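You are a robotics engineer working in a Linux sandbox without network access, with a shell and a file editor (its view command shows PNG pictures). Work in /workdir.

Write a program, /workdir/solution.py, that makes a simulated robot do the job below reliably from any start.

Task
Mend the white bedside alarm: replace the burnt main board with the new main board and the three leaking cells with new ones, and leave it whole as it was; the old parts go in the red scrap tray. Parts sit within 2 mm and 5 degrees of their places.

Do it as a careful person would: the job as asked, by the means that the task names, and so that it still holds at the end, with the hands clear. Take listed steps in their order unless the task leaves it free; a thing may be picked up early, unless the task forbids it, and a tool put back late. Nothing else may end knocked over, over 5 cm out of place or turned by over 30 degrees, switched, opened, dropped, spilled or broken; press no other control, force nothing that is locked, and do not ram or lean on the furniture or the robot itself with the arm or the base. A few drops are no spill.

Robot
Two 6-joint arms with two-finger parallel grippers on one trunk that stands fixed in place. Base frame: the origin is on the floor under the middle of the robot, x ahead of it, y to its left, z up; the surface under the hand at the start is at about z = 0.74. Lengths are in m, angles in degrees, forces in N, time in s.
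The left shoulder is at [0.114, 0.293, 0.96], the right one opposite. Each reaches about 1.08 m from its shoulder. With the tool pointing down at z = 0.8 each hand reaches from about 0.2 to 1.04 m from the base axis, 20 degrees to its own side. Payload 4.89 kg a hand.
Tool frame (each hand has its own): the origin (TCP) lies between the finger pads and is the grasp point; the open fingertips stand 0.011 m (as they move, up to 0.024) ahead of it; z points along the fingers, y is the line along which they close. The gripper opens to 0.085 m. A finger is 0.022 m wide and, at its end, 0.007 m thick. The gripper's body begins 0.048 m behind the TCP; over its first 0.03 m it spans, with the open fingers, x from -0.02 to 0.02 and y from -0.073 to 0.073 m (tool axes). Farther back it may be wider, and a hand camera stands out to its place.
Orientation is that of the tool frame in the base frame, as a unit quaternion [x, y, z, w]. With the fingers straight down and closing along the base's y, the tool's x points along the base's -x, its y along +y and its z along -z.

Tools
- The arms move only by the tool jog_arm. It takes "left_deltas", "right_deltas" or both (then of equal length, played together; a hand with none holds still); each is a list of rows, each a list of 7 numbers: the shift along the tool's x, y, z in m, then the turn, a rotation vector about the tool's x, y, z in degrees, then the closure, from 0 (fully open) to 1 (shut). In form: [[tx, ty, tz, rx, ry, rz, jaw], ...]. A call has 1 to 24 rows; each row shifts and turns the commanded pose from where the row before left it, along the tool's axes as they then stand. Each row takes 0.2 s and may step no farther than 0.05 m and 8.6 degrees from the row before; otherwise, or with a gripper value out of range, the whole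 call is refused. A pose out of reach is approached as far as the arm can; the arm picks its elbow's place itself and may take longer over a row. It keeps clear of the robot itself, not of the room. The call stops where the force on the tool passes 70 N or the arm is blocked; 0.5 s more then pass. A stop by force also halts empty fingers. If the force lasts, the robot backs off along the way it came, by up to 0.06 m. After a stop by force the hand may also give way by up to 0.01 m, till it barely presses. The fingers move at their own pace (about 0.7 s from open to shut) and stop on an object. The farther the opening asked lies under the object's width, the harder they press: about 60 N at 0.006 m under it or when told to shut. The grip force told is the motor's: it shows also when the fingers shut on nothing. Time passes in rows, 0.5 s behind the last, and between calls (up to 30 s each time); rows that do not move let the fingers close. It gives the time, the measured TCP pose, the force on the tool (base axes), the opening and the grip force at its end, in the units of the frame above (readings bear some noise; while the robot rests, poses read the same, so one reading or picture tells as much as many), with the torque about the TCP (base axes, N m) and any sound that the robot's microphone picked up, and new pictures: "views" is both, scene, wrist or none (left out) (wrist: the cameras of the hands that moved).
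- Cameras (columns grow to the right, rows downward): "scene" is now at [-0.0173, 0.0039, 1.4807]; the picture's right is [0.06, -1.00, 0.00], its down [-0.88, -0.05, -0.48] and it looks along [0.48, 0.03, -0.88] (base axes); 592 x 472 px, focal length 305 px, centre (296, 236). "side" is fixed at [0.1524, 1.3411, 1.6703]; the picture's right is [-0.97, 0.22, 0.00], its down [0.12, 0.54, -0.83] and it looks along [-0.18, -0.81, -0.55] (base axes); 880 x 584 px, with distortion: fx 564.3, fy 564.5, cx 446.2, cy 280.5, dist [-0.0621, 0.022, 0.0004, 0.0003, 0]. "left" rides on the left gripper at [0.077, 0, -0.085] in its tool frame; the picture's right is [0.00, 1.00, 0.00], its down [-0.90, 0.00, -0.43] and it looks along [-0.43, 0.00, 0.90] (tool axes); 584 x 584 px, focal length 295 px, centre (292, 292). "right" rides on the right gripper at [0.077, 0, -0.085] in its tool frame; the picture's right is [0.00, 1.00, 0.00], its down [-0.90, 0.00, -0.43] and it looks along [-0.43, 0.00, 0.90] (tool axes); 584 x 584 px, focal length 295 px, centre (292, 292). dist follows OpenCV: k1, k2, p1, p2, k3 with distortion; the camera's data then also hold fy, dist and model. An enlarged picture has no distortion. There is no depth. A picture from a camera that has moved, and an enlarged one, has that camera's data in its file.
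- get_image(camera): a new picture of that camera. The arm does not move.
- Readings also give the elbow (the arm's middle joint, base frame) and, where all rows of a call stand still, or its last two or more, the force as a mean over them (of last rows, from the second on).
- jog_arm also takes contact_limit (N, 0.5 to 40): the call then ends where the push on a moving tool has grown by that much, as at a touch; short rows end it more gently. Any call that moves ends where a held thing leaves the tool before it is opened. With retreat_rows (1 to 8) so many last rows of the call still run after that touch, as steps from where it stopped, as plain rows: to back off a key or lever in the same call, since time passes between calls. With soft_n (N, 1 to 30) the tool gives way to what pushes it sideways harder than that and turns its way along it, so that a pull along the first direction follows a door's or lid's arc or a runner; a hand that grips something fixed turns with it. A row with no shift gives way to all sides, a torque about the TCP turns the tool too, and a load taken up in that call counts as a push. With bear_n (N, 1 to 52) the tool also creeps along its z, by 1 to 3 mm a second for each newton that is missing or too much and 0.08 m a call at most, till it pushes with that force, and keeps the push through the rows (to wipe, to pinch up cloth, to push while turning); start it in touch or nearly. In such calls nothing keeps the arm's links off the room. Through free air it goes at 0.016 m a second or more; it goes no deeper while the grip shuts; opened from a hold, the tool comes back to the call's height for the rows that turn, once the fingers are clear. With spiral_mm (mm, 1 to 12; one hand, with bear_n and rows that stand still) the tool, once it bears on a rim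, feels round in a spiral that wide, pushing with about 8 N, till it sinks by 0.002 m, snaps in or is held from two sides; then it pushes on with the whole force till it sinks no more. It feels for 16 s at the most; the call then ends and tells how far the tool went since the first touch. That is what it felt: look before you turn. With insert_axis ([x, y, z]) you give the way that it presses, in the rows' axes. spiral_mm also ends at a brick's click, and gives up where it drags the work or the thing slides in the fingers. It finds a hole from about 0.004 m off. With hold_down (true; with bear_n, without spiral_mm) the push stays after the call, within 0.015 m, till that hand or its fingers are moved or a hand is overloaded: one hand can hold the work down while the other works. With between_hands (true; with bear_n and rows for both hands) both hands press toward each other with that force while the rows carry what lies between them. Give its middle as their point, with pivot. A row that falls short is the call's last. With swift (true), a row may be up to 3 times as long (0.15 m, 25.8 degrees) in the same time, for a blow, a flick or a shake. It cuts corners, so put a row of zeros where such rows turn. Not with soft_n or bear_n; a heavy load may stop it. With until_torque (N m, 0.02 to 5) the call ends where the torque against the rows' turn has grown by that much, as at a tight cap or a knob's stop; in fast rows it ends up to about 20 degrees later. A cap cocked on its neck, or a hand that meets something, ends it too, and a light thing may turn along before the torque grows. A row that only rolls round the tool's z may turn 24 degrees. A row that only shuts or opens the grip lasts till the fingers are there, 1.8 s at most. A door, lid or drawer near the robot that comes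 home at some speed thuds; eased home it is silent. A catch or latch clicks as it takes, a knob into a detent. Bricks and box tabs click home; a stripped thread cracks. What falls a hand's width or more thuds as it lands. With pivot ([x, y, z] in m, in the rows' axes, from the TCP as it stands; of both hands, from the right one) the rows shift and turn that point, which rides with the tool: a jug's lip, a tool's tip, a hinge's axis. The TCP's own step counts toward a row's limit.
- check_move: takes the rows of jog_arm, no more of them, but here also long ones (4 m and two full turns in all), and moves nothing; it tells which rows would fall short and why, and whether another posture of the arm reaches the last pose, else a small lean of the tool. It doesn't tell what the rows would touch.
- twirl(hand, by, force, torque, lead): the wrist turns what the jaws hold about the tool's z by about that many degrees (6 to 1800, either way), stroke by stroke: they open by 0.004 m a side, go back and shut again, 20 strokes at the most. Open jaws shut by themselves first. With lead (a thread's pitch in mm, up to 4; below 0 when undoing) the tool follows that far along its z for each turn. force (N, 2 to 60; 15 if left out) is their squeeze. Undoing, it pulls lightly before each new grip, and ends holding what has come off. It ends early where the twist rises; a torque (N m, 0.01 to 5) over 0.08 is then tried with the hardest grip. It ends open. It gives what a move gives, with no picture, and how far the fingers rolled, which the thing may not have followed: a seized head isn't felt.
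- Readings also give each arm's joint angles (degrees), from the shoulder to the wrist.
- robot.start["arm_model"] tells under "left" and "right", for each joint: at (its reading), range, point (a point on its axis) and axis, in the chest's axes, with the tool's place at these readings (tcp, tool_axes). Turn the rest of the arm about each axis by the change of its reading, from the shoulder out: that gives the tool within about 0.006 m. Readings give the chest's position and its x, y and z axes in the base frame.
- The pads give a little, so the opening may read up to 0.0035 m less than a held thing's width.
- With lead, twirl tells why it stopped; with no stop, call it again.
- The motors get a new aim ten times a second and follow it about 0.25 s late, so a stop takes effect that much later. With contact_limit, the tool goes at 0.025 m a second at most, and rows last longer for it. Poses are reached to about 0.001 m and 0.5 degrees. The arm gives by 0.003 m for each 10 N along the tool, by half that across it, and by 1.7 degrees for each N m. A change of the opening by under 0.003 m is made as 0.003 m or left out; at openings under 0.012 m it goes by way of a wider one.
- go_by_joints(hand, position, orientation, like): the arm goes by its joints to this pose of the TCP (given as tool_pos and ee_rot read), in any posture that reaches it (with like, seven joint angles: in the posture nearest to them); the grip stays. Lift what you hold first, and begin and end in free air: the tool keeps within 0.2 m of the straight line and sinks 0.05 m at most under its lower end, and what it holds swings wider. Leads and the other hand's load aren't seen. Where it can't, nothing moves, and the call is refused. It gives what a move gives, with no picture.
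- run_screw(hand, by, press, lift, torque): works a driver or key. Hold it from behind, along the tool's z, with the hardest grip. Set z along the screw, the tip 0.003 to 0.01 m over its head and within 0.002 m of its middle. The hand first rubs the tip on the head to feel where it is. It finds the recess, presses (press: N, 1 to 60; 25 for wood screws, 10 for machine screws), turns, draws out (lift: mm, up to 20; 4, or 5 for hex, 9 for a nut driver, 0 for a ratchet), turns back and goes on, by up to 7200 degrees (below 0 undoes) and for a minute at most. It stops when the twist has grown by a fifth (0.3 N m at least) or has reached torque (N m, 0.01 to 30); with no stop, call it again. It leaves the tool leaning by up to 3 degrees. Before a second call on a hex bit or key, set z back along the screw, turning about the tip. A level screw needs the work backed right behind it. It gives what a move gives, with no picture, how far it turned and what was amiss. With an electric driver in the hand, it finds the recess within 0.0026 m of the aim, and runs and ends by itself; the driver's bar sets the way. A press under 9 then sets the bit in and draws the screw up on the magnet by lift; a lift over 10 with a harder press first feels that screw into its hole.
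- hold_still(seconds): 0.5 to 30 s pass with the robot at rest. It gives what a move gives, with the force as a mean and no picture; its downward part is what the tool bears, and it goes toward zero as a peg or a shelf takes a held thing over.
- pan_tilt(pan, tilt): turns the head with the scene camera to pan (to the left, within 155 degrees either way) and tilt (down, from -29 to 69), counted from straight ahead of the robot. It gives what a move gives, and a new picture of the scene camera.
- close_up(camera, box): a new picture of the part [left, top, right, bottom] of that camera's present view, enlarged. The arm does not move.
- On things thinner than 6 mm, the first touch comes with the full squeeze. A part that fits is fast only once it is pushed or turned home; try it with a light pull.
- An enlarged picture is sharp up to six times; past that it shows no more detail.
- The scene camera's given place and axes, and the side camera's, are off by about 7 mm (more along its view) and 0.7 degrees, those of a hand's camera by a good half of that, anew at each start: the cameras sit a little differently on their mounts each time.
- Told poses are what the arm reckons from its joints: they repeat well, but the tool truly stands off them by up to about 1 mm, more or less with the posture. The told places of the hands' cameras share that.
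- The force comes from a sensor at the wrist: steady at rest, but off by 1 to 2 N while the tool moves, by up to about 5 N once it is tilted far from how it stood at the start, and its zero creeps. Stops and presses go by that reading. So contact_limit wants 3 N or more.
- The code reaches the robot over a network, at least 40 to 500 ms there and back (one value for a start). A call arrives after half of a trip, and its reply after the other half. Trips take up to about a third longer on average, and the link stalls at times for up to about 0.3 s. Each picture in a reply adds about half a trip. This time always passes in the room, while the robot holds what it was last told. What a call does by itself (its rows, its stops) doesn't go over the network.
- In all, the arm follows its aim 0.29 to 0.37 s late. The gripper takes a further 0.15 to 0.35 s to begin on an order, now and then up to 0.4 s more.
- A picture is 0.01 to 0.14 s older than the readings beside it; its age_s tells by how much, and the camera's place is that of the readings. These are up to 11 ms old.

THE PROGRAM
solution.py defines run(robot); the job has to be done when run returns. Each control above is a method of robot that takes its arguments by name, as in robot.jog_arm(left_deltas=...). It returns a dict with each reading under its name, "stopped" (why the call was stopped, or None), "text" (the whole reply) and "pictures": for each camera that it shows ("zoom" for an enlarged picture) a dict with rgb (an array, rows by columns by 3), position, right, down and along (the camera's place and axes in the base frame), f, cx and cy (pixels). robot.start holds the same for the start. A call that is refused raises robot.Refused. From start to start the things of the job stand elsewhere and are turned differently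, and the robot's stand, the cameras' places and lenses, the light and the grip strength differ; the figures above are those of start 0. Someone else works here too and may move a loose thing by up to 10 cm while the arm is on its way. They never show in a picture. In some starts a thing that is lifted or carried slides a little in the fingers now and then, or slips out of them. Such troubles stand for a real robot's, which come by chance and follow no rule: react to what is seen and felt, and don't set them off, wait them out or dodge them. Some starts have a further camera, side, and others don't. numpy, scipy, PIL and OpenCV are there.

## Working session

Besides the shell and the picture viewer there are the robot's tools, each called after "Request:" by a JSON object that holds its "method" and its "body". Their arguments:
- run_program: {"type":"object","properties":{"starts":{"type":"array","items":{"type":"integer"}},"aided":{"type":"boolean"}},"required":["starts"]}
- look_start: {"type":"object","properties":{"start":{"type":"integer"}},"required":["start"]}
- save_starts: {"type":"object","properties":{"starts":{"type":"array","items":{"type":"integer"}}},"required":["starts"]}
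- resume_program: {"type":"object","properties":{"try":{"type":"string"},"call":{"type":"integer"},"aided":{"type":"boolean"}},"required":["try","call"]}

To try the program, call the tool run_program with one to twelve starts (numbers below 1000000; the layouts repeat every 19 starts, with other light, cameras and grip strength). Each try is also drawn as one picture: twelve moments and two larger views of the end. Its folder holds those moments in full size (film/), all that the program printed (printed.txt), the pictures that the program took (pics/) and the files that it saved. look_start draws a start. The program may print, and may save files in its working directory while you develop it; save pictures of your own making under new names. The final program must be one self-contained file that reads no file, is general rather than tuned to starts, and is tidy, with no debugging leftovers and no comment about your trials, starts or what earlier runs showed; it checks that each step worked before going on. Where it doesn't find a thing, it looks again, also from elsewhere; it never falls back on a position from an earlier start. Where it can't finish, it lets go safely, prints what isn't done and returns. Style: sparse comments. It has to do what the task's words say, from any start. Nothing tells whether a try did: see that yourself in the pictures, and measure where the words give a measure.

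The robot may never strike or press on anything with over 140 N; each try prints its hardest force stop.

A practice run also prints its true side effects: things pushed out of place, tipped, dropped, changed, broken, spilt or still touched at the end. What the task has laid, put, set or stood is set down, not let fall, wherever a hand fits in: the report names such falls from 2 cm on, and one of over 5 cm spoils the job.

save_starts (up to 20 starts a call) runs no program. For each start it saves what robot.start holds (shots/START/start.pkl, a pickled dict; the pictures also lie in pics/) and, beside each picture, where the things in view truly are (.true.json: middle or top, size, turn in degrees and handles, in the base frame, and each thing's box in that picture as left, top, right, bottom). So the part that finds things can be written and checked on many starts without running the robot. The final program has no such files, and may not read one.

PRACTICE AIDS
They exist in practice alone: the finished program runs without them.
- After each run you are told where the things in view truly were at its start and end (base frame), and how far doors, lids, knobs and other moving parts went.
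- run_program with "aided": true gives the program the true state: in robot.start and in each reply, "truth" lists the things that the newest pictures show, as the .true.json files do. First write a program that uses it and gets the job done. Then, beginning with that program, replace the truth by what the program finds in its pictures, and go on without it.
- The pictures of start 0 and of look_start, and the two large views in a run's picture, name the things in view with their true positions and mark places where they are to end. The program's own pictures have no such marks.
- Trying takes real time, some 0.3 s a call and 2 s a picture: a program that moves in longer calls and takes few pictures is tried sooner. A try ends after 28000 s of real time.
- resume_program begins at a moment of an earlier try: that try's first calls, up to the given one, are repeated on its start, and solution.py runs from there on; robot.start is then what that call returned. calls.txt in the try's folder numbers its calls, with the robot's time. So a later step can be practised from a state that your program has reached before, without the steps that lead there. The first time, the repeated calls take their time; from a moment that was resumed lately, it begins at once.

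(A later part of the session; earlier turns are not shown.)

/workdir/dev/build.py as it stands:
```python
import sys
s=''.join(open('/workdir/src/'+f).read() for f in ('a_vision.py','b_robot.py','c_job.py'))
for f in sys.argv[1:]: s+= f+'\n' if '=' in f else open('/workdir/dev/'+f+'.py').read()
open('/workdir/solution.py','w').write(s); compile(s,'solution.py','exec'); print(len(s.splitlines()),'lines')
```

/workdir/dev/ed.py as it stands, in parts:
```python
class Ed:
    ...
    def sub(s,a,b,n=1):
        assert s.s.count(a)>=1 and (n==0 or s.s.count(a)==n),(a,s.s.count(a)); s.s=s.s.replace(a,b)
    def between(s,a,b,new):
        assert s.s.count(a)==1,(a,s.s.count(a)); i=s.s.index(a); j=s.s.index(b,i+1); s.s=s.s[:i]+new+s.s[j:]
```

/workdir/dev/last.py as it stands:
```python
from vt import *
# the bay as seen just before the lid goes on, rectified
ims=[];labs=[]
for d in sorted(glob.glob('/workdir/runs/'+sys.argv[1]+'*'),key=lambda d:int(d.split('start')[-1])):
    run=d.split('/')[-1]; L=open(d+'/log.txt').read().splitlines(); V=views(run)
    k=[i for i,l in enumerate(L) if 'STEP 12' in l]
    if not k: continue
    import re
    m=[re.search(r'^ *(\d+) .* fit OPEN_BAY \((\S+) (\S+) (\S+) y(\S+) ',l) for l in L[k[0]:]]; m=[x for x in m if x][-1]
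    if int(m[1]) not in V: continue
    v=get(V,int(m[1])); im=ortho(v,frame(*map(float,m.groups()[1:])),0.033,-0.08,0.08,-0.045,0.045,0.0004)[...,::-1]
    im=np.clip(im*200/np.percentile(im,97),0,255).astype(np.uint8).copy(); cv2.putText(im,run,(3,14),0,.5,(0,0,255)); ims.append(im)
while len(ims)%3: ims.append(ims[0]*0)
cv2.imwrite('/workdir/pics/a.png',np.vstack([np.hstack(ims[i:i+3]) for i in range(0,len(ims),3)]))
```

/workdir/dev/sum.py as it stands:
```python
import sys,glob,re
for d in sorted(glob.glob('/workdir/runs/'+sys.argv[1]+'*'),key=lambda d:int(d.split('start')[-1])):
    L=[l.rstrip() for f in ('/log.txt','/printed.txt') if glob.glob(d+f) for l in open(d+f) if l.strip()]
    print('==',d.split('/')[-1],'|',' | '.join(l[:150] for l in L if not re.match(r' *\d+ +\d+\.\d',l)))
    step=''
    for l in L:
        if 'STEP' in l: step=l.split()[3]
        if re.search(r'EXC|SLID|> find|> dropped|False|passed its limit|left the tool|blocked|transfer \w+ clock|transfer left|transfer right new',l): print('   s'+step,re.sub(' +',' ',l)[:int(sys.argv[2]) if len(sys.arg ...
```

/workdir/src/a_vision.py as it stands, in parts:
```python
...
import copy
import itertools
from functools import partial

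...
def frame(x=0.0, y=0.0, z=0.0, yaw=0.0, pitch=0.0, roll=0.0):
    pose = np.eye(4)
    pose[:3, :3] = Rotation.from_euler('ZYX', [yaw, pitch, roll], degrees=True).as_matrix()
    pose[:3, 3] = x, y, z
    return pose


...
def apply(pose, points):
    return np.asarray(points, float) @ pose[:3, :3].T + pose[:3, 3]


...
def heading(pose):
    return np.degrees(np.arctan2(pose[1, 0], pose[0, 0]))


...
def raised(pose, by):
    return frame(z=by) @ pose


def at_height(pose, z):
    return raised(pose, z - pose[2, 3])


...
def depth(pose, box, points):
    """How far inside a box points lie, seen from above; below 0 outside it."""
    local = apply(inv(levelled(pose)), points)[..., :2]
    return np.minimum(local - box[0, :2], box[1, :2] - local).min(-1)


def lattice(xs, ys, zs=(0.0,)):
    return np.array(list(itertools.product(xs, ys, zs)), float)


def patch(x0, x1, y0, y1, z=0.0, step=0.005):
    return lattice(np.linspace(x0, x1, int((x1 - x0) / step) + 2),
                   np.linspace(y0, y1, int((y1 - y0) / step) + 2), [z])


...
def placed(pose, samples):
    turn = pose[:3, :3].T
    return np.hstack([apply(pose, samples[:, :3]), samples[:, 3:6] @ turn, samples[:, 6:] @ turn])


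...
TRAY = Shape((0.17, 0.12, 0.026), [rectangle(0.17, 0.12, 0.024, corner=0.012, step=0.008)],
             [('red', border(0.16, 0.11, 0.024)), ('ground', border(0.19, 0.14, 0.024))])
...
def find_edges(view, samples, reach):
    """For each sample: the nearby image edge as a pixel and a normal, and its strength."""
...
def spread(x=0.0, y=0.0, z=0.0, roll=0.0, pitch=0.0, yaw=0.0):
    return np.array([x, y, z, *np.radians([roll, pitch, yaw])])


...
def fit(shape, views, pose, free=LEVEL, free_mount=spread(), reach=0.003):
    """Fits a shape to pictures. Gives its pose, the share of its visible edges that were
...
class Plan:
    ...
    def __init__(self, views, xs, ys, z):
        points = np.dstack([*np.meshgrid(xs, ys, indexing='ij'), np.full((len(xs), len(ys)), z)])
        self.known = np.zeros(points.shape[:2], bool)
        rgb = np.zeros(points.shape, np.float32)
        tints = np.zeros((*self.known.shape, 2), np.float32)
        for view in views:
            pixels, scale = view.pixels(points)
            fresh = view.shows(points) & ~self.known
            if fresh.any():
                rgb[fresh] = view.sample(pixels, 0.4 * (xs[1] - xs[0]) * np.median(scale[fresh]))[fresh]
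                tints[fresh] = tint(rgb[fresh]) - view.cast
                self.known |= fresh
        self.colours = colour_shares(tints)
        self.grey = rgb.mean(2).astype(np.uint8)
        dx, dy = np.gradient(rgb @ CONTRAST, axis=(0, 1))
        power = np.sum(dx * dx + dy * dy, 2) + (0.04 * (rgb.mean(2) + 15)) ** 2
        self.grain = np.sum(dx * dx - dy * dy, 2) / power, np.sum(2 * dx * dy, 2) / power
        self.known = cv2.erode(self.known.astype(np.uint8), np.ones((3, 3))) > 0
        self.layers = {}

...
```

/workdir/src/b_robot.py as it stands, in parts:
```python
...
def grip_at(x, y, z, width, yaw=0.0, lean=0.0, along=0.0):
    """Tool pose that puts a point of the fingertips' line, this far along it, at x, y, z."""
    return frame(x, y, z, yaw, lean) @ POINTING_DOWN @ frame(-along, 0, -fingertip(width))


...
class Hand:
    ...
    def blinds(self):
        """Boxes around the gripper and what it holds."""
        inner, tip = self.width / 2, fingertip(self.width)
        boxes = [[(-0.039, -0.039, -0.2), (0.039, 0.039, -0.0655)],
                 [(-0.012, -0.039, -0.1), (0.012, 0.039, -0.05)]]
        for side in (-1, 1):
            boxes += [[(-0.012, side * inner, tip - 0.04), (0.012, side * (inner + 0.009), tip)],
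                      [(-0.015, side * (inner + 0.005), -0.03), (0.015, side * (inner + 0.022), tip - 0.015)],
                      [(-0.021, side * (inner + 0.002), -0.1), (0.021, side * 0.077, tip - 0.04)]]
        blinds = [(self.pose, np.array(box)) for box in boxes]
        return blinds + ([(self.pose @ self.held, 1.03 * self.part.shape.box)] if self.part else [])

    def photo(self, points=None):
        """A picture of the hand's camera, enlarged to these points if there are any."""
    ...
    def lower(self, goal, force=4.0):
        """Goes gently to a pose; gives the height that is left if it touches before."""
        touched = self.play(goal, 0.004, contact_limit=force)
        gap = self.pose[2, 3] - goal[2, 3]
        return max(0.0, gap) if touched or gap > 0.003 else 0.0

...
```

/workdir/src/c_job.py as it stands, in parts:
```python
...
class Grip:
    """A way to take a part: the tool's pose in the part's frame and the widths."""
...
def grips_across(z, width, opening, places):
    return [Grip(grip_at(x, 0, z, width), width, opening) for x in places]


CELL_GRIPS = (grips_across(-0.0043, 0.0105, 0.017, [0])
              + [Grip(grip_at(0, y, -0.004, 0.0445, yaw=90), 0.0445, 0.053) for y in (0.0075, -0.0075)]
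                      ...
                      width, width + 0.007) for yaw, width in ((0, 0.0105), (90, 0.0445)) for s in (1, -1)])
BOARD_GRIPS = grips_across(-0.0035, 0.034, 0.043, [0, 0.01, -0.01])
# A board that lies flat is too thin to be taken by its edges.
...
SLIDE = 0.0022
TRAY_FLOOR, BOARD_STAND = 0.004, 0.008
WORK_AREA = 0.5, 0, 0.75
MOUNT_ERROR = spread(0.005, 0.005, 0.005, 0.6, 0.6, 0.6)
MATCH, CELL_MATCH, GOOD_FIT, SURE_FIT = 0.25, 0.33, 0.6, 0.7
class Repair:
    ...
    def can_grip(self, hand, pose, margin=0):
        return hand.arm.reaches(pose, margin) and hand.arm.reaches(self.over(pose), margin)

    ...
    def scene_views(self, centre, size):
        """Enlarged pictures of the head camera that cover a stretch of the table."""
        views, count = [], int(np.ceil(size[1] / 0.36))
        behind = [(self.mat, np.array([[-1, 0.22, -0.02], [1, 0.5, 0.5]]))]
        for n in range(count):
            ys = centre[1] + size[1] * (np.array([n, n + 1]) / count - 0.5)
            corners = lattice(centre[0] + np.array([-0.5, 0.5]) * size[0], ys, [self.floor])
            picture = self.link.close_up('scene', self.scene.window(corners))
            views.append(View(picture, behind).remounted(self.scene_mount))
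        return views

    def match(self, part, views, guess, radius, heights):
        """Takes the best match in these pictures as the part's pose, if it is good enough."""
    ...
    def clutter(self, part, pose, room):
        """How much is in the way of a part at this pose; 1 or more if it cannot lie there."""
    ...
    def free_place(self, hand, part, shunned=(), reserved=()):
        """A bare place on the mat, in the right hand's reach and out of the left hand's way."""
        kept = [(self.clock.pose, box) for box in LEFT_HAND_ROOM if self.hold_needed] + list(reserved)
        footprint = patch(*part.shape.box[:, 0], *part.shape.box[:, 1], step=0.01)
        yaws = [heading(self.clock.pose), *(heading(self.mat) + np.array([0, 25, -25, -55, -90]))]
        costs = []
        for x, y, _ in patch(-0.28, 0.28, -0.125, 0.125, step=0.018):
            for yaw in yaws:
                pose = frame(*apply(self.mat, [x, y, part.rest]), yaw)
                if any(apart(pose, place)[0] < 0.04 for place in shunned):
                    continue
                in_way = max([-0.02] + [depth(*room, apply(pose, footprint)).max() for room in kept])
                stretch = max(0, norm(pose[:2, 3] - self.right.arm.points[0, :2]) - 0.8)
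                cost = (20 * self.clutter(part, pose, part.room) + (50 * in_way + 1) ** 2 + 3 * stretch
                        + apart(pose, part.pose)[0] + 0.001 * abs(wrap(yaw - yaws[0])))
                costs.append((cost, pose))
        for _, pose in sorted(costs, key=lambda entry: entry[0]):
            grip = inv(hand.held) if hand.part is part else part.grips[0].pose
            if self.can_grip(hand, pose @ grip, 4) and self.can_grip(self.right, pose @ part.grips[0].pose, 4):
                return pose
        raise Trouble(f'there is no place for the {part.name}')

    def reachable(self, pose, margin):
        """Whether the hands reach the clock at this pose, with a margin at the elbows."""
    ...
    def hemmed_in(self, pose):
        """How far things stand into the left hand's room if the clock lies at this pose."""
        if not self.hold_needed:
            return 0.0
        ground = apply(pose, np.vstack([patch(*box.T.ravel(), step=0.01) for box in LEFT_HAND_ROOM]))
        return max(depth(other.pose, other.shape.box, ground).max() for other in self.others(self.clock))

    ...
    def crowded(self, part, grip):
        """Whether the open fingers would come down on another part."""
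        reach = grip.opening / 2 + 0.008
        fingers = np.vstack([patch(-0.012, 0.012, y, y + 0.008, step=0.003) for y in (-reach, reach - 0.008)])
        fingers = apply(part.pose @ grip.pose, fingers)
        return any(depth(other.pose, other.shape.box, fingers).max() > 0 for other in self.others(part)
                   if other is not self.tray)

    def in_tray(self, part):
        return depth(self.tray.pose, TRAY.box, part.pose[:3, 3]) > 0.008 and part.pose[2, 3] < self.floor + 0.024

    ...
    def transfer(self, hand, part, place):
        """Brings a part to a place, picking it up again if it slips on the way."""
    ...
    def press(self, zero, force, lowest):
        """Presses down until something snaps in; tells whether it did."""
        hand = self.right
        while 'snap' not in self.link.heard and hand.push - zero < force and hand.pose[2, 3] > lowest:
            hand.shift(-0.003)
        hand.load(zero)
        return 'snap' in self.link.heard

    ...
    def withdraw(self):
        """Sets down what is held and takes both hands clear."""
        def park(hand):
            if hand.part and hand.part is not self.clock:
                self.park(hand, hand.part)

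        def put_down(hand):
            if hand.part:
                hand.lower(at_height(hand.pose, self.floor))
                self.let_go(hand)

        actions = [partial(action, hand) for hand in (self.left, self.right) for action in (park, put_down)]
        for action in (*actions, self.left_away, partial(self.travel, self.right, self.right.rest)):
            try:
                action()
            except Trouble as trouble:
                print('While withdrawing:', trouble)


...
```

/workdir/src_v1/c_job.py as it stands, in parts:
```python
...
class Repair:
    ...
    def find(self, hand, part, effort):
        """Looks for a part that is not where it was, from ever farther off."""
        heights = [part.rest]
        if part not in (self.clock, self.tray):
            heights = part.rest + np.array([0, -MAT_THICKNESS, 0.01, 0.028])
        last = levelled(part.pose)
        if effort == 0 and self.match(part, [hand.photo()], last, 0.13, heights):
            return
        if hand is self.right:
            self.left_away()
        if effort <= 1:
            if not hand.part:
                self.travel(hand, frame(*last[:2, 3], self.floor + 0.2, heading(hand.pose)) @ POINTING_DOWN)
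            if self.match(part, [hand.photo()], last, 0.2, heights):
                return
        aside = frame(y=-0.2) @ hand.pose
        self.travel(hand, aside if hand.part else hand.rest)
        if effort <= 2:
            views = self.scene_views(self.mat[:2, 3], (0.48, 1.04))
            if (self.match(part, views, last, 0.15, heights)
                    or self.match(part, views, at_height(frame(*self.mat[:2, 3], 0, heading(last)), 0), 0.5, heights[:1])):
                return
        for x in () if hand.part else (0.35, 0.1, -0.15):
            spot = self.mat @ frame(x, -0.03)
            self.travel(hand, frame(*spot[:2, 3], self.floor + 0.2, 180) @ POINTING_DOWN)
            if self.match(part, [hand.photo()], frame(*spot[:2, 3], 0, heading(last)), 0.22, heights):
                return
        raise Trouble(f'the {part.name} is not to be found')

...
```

```bash
cd /workdir && python3 dev/sum.py 044 130; cd dev && python3 last.py 044
```

```text
== 044_start48 | mended | calls 320 t 630.0
== 044_start49 | mended | calls 385 t 818.4
   s9  272 603.4 = held_squarely False [-0.1 7.0 2.0 y-89.9]
   s9  272 603.4 > transfer right new cell 1
== 044_start50 | mended | calls 356 t 743.1
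   s9  244 530.4 = held_squarely False [12.3 1.2 1.6 y-3.4]
   s9  244 530.4 > transfer right new cell 1
   s11  300 638.9 = held_squarely False [-6.9 0.2 -2.9 y0.0]
   s11  300 638.9 > transfer right new cell 3
== 044_start51 | mended | calls 352 t 745.0
   s7  192 454.0 ! stopped in row 4 (right hand): the held thing left the tool
   s7  193 455.4 EXC pick_up the new board slipped
   s7  193 455.4 > dropped right new board
   s8  234 525.4 = has_slid SLID
== 044_start52 | mended | calls 351 t 722.0
   s9  247 530.3 = held_squarely False [9.1 1.3 -1.4 y-1.4]
   s9  247 530.3 > transfer right new cell 1
== 044_start53 | mended | calls 353 t 654.3
== 044_start54 | mended | calls 367 t 814.8
   s1  40 94.8 > transfer right clock
   s9  253 593.5 = held_squarely False [9.4 0.1 -0.3 y-0.3]
   s9  253 593.5 > transfer right new cell 1
   s13  349 774.1 > transfer right clock
== 044_start55 | mended | calls 329 t 581.6
== 044_start56 | mended | calls 377 t 722.8
   s6  172 379.2 > transfer right clock
   s9  285 575.1 = press_home False off [-0.2 -0.8 9.8]
   s13  362 694.2 > transfer right clock
```

View /workdir/pics/a.png

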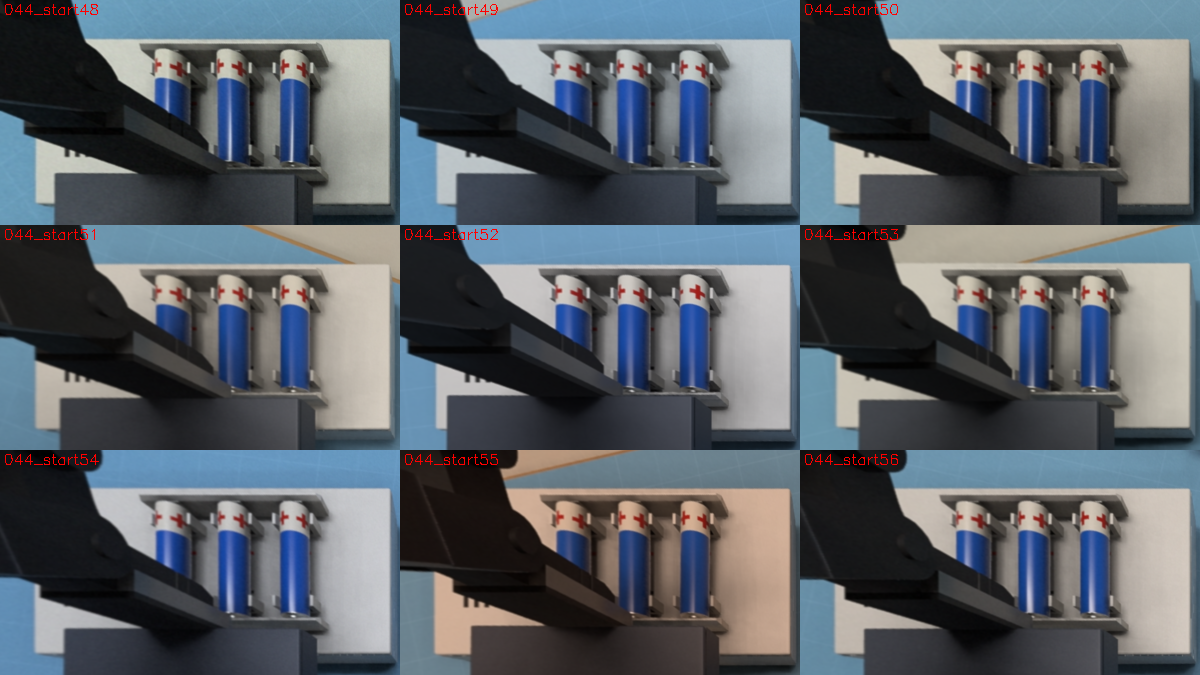

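```bash
cd /workdir && python3 dev/build.py && awk 'length>105 {print FILENAME":"FNR": "length": "$0}' src/*.py; awk 'length>100' solution.py | wc -l; python3 -m pyflakes solution.py 2>&1 | head; python3 - <<'EOF'
import ast,re
s=open('/workdir/solution.py').read(); t=ast.parse(s)
names=[n.name for n in ast.walk(t) if isinstance(n,(ast.FunctionDef,ast.ClassDef))]+[x.id for n in t.body if isinstance(n,ast.Assign) for tt in n.targets for x in ast.walk(tt) if isinstance(x,ast.Name)]
print([n for n in names if len(re.findall(r'\b'+n+r'\b',s))<2])
EOF
grep -n "#" solution.py
```

```text
1580 lines
src/a_vision.py:361: 113:     fits = [fit(shown, [view], raised(pose, z), spread(z=0.005), reach=0.0012) for z in np.arange(-4, 2) * 0.002]
src/a_vision.py:362: 111:     best, share, _ = max(fits, key=lambda f: np.sqrt(find_edges(view, placed(f[0], samples), 0.0002)[2]).sum())
src/b_robot.py:150: 110:                       [(-0.015, side * (inner + 0.005), -0.03), (0.015, side * (inner + 0.022), tip - 0.015)],
src/c_job.py:37: 107:               + [Grip(frame(yaw=yaw) @ grip_at(0.006 * s, 0, -0.0043, width, lean=20 * s, along=0.011 * s),
src/c_job.py:38: 108:                       width, width + 0.007) for yaw, width in ((0, 0.0105), (90, 0.0445)) for s in (1, -1)])
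src/c_job.py:205: 106:         points = np.dstack([*np.meshgrid(xs, ys, indexing='ij'), np.full((len(xs), len(ys)), self.floor)])
src/c_job.py:223: 108:             return self.match(part, [hand.photo()], frame(*place[:2, 3], 0, heading(last)), radius, heights)
src/c_job.py:237: 113:             if self.match(part, views, last, 0.15, heights) or self.match(part, views, middle, 0.5, heights[:1]):
src/c_job.py:347: 111:             if self.can_grip(hand, pose @ grip, 4) and self.can_grip(self.right, pose @ part.grips[0].pose, 4):
src/c_job.py:375: 108:             if (self.clutter(clock, halfway, (0.07, 0.03)) < 1 and self.clutter(clock, goal, clock.room) < 1
src/c_job.py:384: 113:         self.transfer(self.right if in_reach and not self.right.part else self.left, clock, lambda shunned: pose)
src/c_job.py:457: 110:         fingers = np.vstack([patch(-0.012, 0.012, y, y + 0.008, step=0.003) for y in (-reach, reach - 0.008)])
src/c_job.py:463: 113:         return depth(self.tray.pose, TRAY.box, part.pose[:3, 3]) > 0.008 and part.pose[2, 3] < self.floor + 0.024
src/c_job.py:555: 109:         xs = (0.046, 0.01, -0.02, -0.046) if part is self.old_board else (-0.056, -0.03, -0.004, 0.022, 0.05)
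src/c_job.py:567: 115:                 if self.match(part, [view], self.tray.pose, 0.08, [TRAY_FLOOR + part.rest]) and self.in_tray(part):
src/c_job.py:764: 114:         return hand.lower(at_height(hand.pose, goal[2, 3])) <= rim and self.press(zero, force, goal[2, 3] - 0.003)
src/c_job.py:838: 106:         if not np.allclose(self.clock_moved, np.eye(4)) and self.clutter(clock, home, (0.075, 0.035)) < 1:
src/c_job.py:862: 108:         actions = [partial(action, hand) for hand in (self.left, self.right) for action in (park, put_down)]
39
python3.13: No module named pyflakes
['run']
17:# Geometry
79:# Shapes. An edge sample is a row of point, tangent and the side it is seen from.
145:# The clock lies on its face; its x runs from the grille to the far end, its y to the snooze bar.
197:# Pictures
451:# The robot
700:# The job
737:# A board that lies flat is too thin to be taken by its edges.
743:# While the left hand holds the grille end, the right one leans away from it.
748:# Case and shell are flush: only a corner of the fingertips can take the case alone, and the
749:# other corner then juts out under it. So the clock is lifted for that, and set down upright.
790:    # Moving about
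836:    # Finding things
1014:    # Room on the mat
1084:    # Taking and putting
1276:    # Taking apart
1430:    # Putting together
```

```bash
cd /workdir && cp -r src dev/src_v7 && cat > /tmp/e.py <<'EOF'
import sys; sys.path.insert(0,'/workdir/dev')
from ed import Ed
with Ed('src/a_vision.py') as e:
    e.sub("""    fits = [fit(shown, [view], raised(pose, z), spread(z=0.005), reach=0.0012) for z in np.arange(-4, 2) * 0.002]
    best, share, _ = max(fits, key=lambda f: np.sqrt(find_edges(view, placed(f[0], samples), 0.0002)[2]).sum())
    return pose[2, 3] - best[2, 3], share
""","""    fits = [fit(shown, [view], raised(pose, z), spread(z=0.005), reach=0.0012)
            for z in np.arange(-4, 2) * 0.002]
    strengths = [np.sqrt(find_edges(view, placed(f[0], samples), 0.0002)[2]).sum() for f in fits]
    best, share, _ = fits[np.argmax(strengths)]
    return pose[2, 3] - best[2, 3], share
""")
    e.sub("""def patch(x0,""","""def raster(xs, ys, z):
    return lattice(xs, ys, [z]).reshape(len(xs), len(ys), 3)


def patch(x0,""")
    e.sub("""    return np.array(list(itertools.product(xs, ys, zs)), float)
""","""    return raster(xs, ys, zs).reshape(-1, 3)
""")
    e.between("def lattice(","def patch(x0,",'''def raster(xs, ys, zs):
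    return np.stack(np.meshgrid(xs, ys, zs, indexing='ij'), -1).astype(float)


def lattice(xs, ys, zs=0.0):
    return raster(xs, ys, zs).reshape(-1, 3)


''')
    e.sub("import itertools\n","")
    e.sub("points = np.dstack([*np.meshgrid(xs, ys, indexing='ij'), np.full((len(xs), len(ys)), z)])","points = raster(xs, ys, z)[:, :, 0]")
with Ed('src/b_robot.py') as e:
    e.between("        for side in (-1, 1):\n            boxes +=","        return blinds + (",'''        finger = [[(-0.012, inner, tip - 0.04), (0.012, inner + 0.009, tip)],
                  [(-0.015, inner + 0.005, -0.03), (0.015, inner + 0.022, tip - 0.015)],
                  [(-0.021, inner + 0.002, -0.1), (0.021, 0.077, tip - 0.04)]]
        blinds = [(self.pose, box) for box in np.vstack([body, finger, np.multiply(finger, [1, -1, 1])])]
''')
    e.sub("""        boxes = [[(-0.039, -0.039, -0.2), (0.039, 0.039, -0.0655)],
                 [(-0.012""","""        body = [[(-0.039, -0.039, -0.2), (0.039, 0.039, -0.0655)],
                [(-0.012""")
with Ed('src/c_job.py') as e:
    e.between("CELL_GRIPS = (grips_across","BOARD_GRIPS = ",'''def leaning_grips(z, width, yaw):
    poses = [grip_at(0.006 * s, 0, z, width, lean=20 * s, along=0.011 * s) for s in (1, -1)]
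    return [Grip(frame(yaw=yaw) @ pose, width, width + 0.007) for pose in poses]


CELL_GRIPS = (grips_across(-0.0043, 0.0105, 0.017, [0])
              + [Grip(grip_at(0, y, -0.004, 0.0445, yaw=90), 0.0445, 0.053) for y in (0.0075, -0.0075)]
              + grips_across(-0.0043, 0.0105, 0.015, [0.016, -0.016, 0.026, -0.026])
              + leaning_grips(-0.0043, 0.0105, 0) + leaning_grips(-0.0043, 0.0445, 90))
''')
    e.sub("points = np.dstack([*np.meshgrid(xs, ys, indexing='ij'), np.full((len(xs), len(ys)), self.floor)])","points = raster(xs, ys, self.floor)[:, :, 0]")
    e.sub("""            return self.match(part, [hand.photo()], frame(*place[:2, 3], 0, heading(last)), radius, heights)
""","""            guess = frame(*place[:2, 3], 0, heading(last))
            return self.match(part, [hand.photo()], guess, radius, heights)
""")
    e.sub("""            if self.match(part, views, last, 0.15, heights) or self.match(part, views, middle, 0.5, heights[:1]):
""","""            if (self.match(part, views, last, 0.15, heights)
                    or self.match(part, views, middle, 0.5, heights[:1])):
""")
    e.sub("""        for _, pose in sorted(costs, key=lambda entry: entry[0]):
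            grip = inv(hand.held) if hand.part is part else part.grips[0].pose
            if self.can_grip(hand, pose @ grip, 4) and self.can_grip(self.right, pose @ part.grips[0].pose, 4):
""","""        later = part.grips[0].pose
        now = inv(hand.held) if hand.part is part else later
        for _, pose in sorted(costs, key=lambda entry: entry[0]):
            if self.can_grip(hand, pose @ now, 4) and self.can_grip(self.right, pose @ later, 4):
""")
    e.sub("""            if (self.clutter(clock, halfway, (0.07, 0.03)) < 1 and self.clutter(clock, goal, clock.room) < 1
                    and self.hemmed_in(goal) < 0.003 and self.reachable(goal, 4)):
""","""            free = max(self.clutter(clock, halfway, (0.07, 0.03)), self.clutter(clock, goal, clock.room)) < 1
            if free and self.hemmed_in(goal) < 0.003 and self.reachable(goal, 4):
""".replace("            free = max(self.clutter(clock, halfway, (0.07, 0.03)), self.clutter(clock, goal, clock.room)) < 1\n","""            if self.clutter(clock, halfway, (0.07, 0.03)) >= 1 or self.clutter(clock, goal, clock.room) >= 1:
                continue
""").replace("if free and ","if "))
    e.sub("""            if self.clutter(clock, halfway, (0.07, 0.03)) >= 1 or self.clutter(clock, goal, clock.room) >= 1:
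                continue
            if self.hemmed_in(goal) < 0.003 and self.reachable(goal, 4):
""","""            if (self.clutter(clock, halfway, (0.07, 0.03)) < 1
                    and self.clutter(clock, goal, clock.room) < 1
                    and self.hemmed_in(goal) < 0.003 and self.reachable(goal, 4)):
""")
    e.sub("""        self.transfer(self.right if in_reach and not self.right.part else self.left, clock, lambda shunned: pose)
""","""        hand = self.right if in_reach and not self.right.part else self.left
        self.transfer(hand, clock, lambda shunned: pose)
""")
    e.sub("""        reach = grip.opening / 2 + 0.008
        fingers = np.vstack([patch(-0.012, 0.012, y, y + 0.008, step=0.003) for y in (-reach, reach - 0.008)])
        fingers = apply(part.pose @ grip.pose, fingers)
""","""        finger = patch(-0.012, 0.012, grip.opening / 2, grip.opening / 2 + 0.008, step=0.003)
        fingers = apply(part.pose @ grip.pose, np.vstack([finger, -finger]))
""")
    e.sub("""        return depth(self.tray.pose, TRAY.box, part.pose[:3, 3]) > 0.008 and part.pose[2, 3] < self.floor + 0.024
""","""        place = part.pose[:3, 3]
        return depth(self.tray.pose, TRAY.box, place) > 0.008 and place[2] < self.floor + 0.024
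""")
    e.sub("""        xs = (0.046, 0.01, -0.02, -0.046) if part is self.old_board else (-0.056, -0.03, -0.004, 0.022, 0.05)
""","""        xs = BOARD_SPOTS if part is self.old_board else CELL_SPOTS
""")
    e.sub("TRAY_FLOOR, BOARD_STAND = 0.004, 0.008\n","TRAY_FLOOR, BOARD_STAND = 0.004, 0.008\nBOARD_SPOTS, CELL_SPOTS = (0.046, 0.01, -0.02, -0.046), (-0.056, -0.03, -0.004, 0.022, 0.05)\n")
    e.sub("""                if self.match(part, [view], self.tray.pose, 0.08, [TRAY_FLOOR + part.rest]) and self.in_tray(part):
""","""                seen = self.match(part, [view], self.tray.pose, 0.08, [TRAY_FLOOR + part.rest])
                if seen and self.in_tray(part):
""")
    e.sub("""        return hand.lower(at_height(hand.pose, goal[2, 3])) <= rim and self.press(zero, force, goal[2, 3] - 0.003)
""","""        gap = hand.lower(at_height(hand.pose, goal[2, 3]))
        return gap <= rim and self.press(zero, force, goal[2, 3] - 0.003)
""")
    e.sub("""        if not np.allclose(self.clock_moved, np.eye(4)) and self.clutter(clock, home, (0.075, 0.035)) < 1:
""","""        moved = not np.allclose(self.clock_moved, np.eye(4))
        if moved and self.clutter(clock, home, clock.shape.box[1, :2]) < 1:
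""")
    e.sub("""        actions = [partial(action, hand) for hand in (self.left, self.right) for action in (park, put_down)]
""","""        hands = self.left, self.right
        actions = [partial(action, hand) for hand in hands for action in (park, put_down)]
""")
    e.sub("lattice(centre[0] + np.array([-0.5, 0.5]) * size[0], ys, [self.floor])","lattice(centre[0] + np.array([-0.5, 0.5]) * size[0], ys, self.floor)")
    e.sub("        except Trouble as trouble:\n            print(f'Could not","        except (Trouble, ValueError) as trouble:\n            print(f'Could not")
with Ed('src/a_vision.py') as e:
    e.sub("np.linspace(y0, y1, int((y1 - y0) / step) + 2), [z])","np.linspace(y0, y1, int((y1 - y0) / step) + 2), z)")
EOF
python3 /tmp/e.py && python3 dev/build.py && awk 'length>105 {print FILENAME":"FNR": "length": "$0}' src/*.py; python3 - <<'EOF'
import numpy as np,types,pickle
def load(d):
    m={}; exec(''.join(open(f'/workdir/{d}/'+f).read() for f in ('a_vision.py','b_robot.py','c_job.py')),m); return m
a,b=load('dev/src_v7'),load('src')
for g,h in zip(a['CELL_GRIPS'],b['CELL_GRIPS']): assert np.allclose(g.pose,h.pose) and g.width==h.width and g.opening==h.opening
assert len(a['CELL_GRIPS'])==len(b['CELL_GRIPS'])
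assert np.allclose(a['patch'](0,.1,0,.2,.3),b['patch'](0,.1,0,.2,.3))
assert np.allclose(a['lattice']([1,2],[3,4,5],[6,7]),b['lattice']([1,2],[3,4,5],[6,7]))
st=pickle.load(open('/workdir/shots/0/start.pkl','rb'))
r=types.SimpleNamespace(start=st)
A,B=a['Repair'](r),b['Repair'](r)
key=lambda bl: sorted(tuple(np.sort(x[1],0).ravel().round(6)) for x in bl)
assert key(A.left.blinds())==key(B.left.blinds())
va,vb=A.right.lens,B.right.lens
xs,ys=np.arange(.3,.7,.003),np.arange(-.3,.2,.003)
pa,pb=a['Plan']([va],xs,ys,.75),b['Plan']([vb],xs,ys,.75); assert (pa.grey==pb.grey).all(); print('same')
EOF
```

```text
1598 lines
same
```

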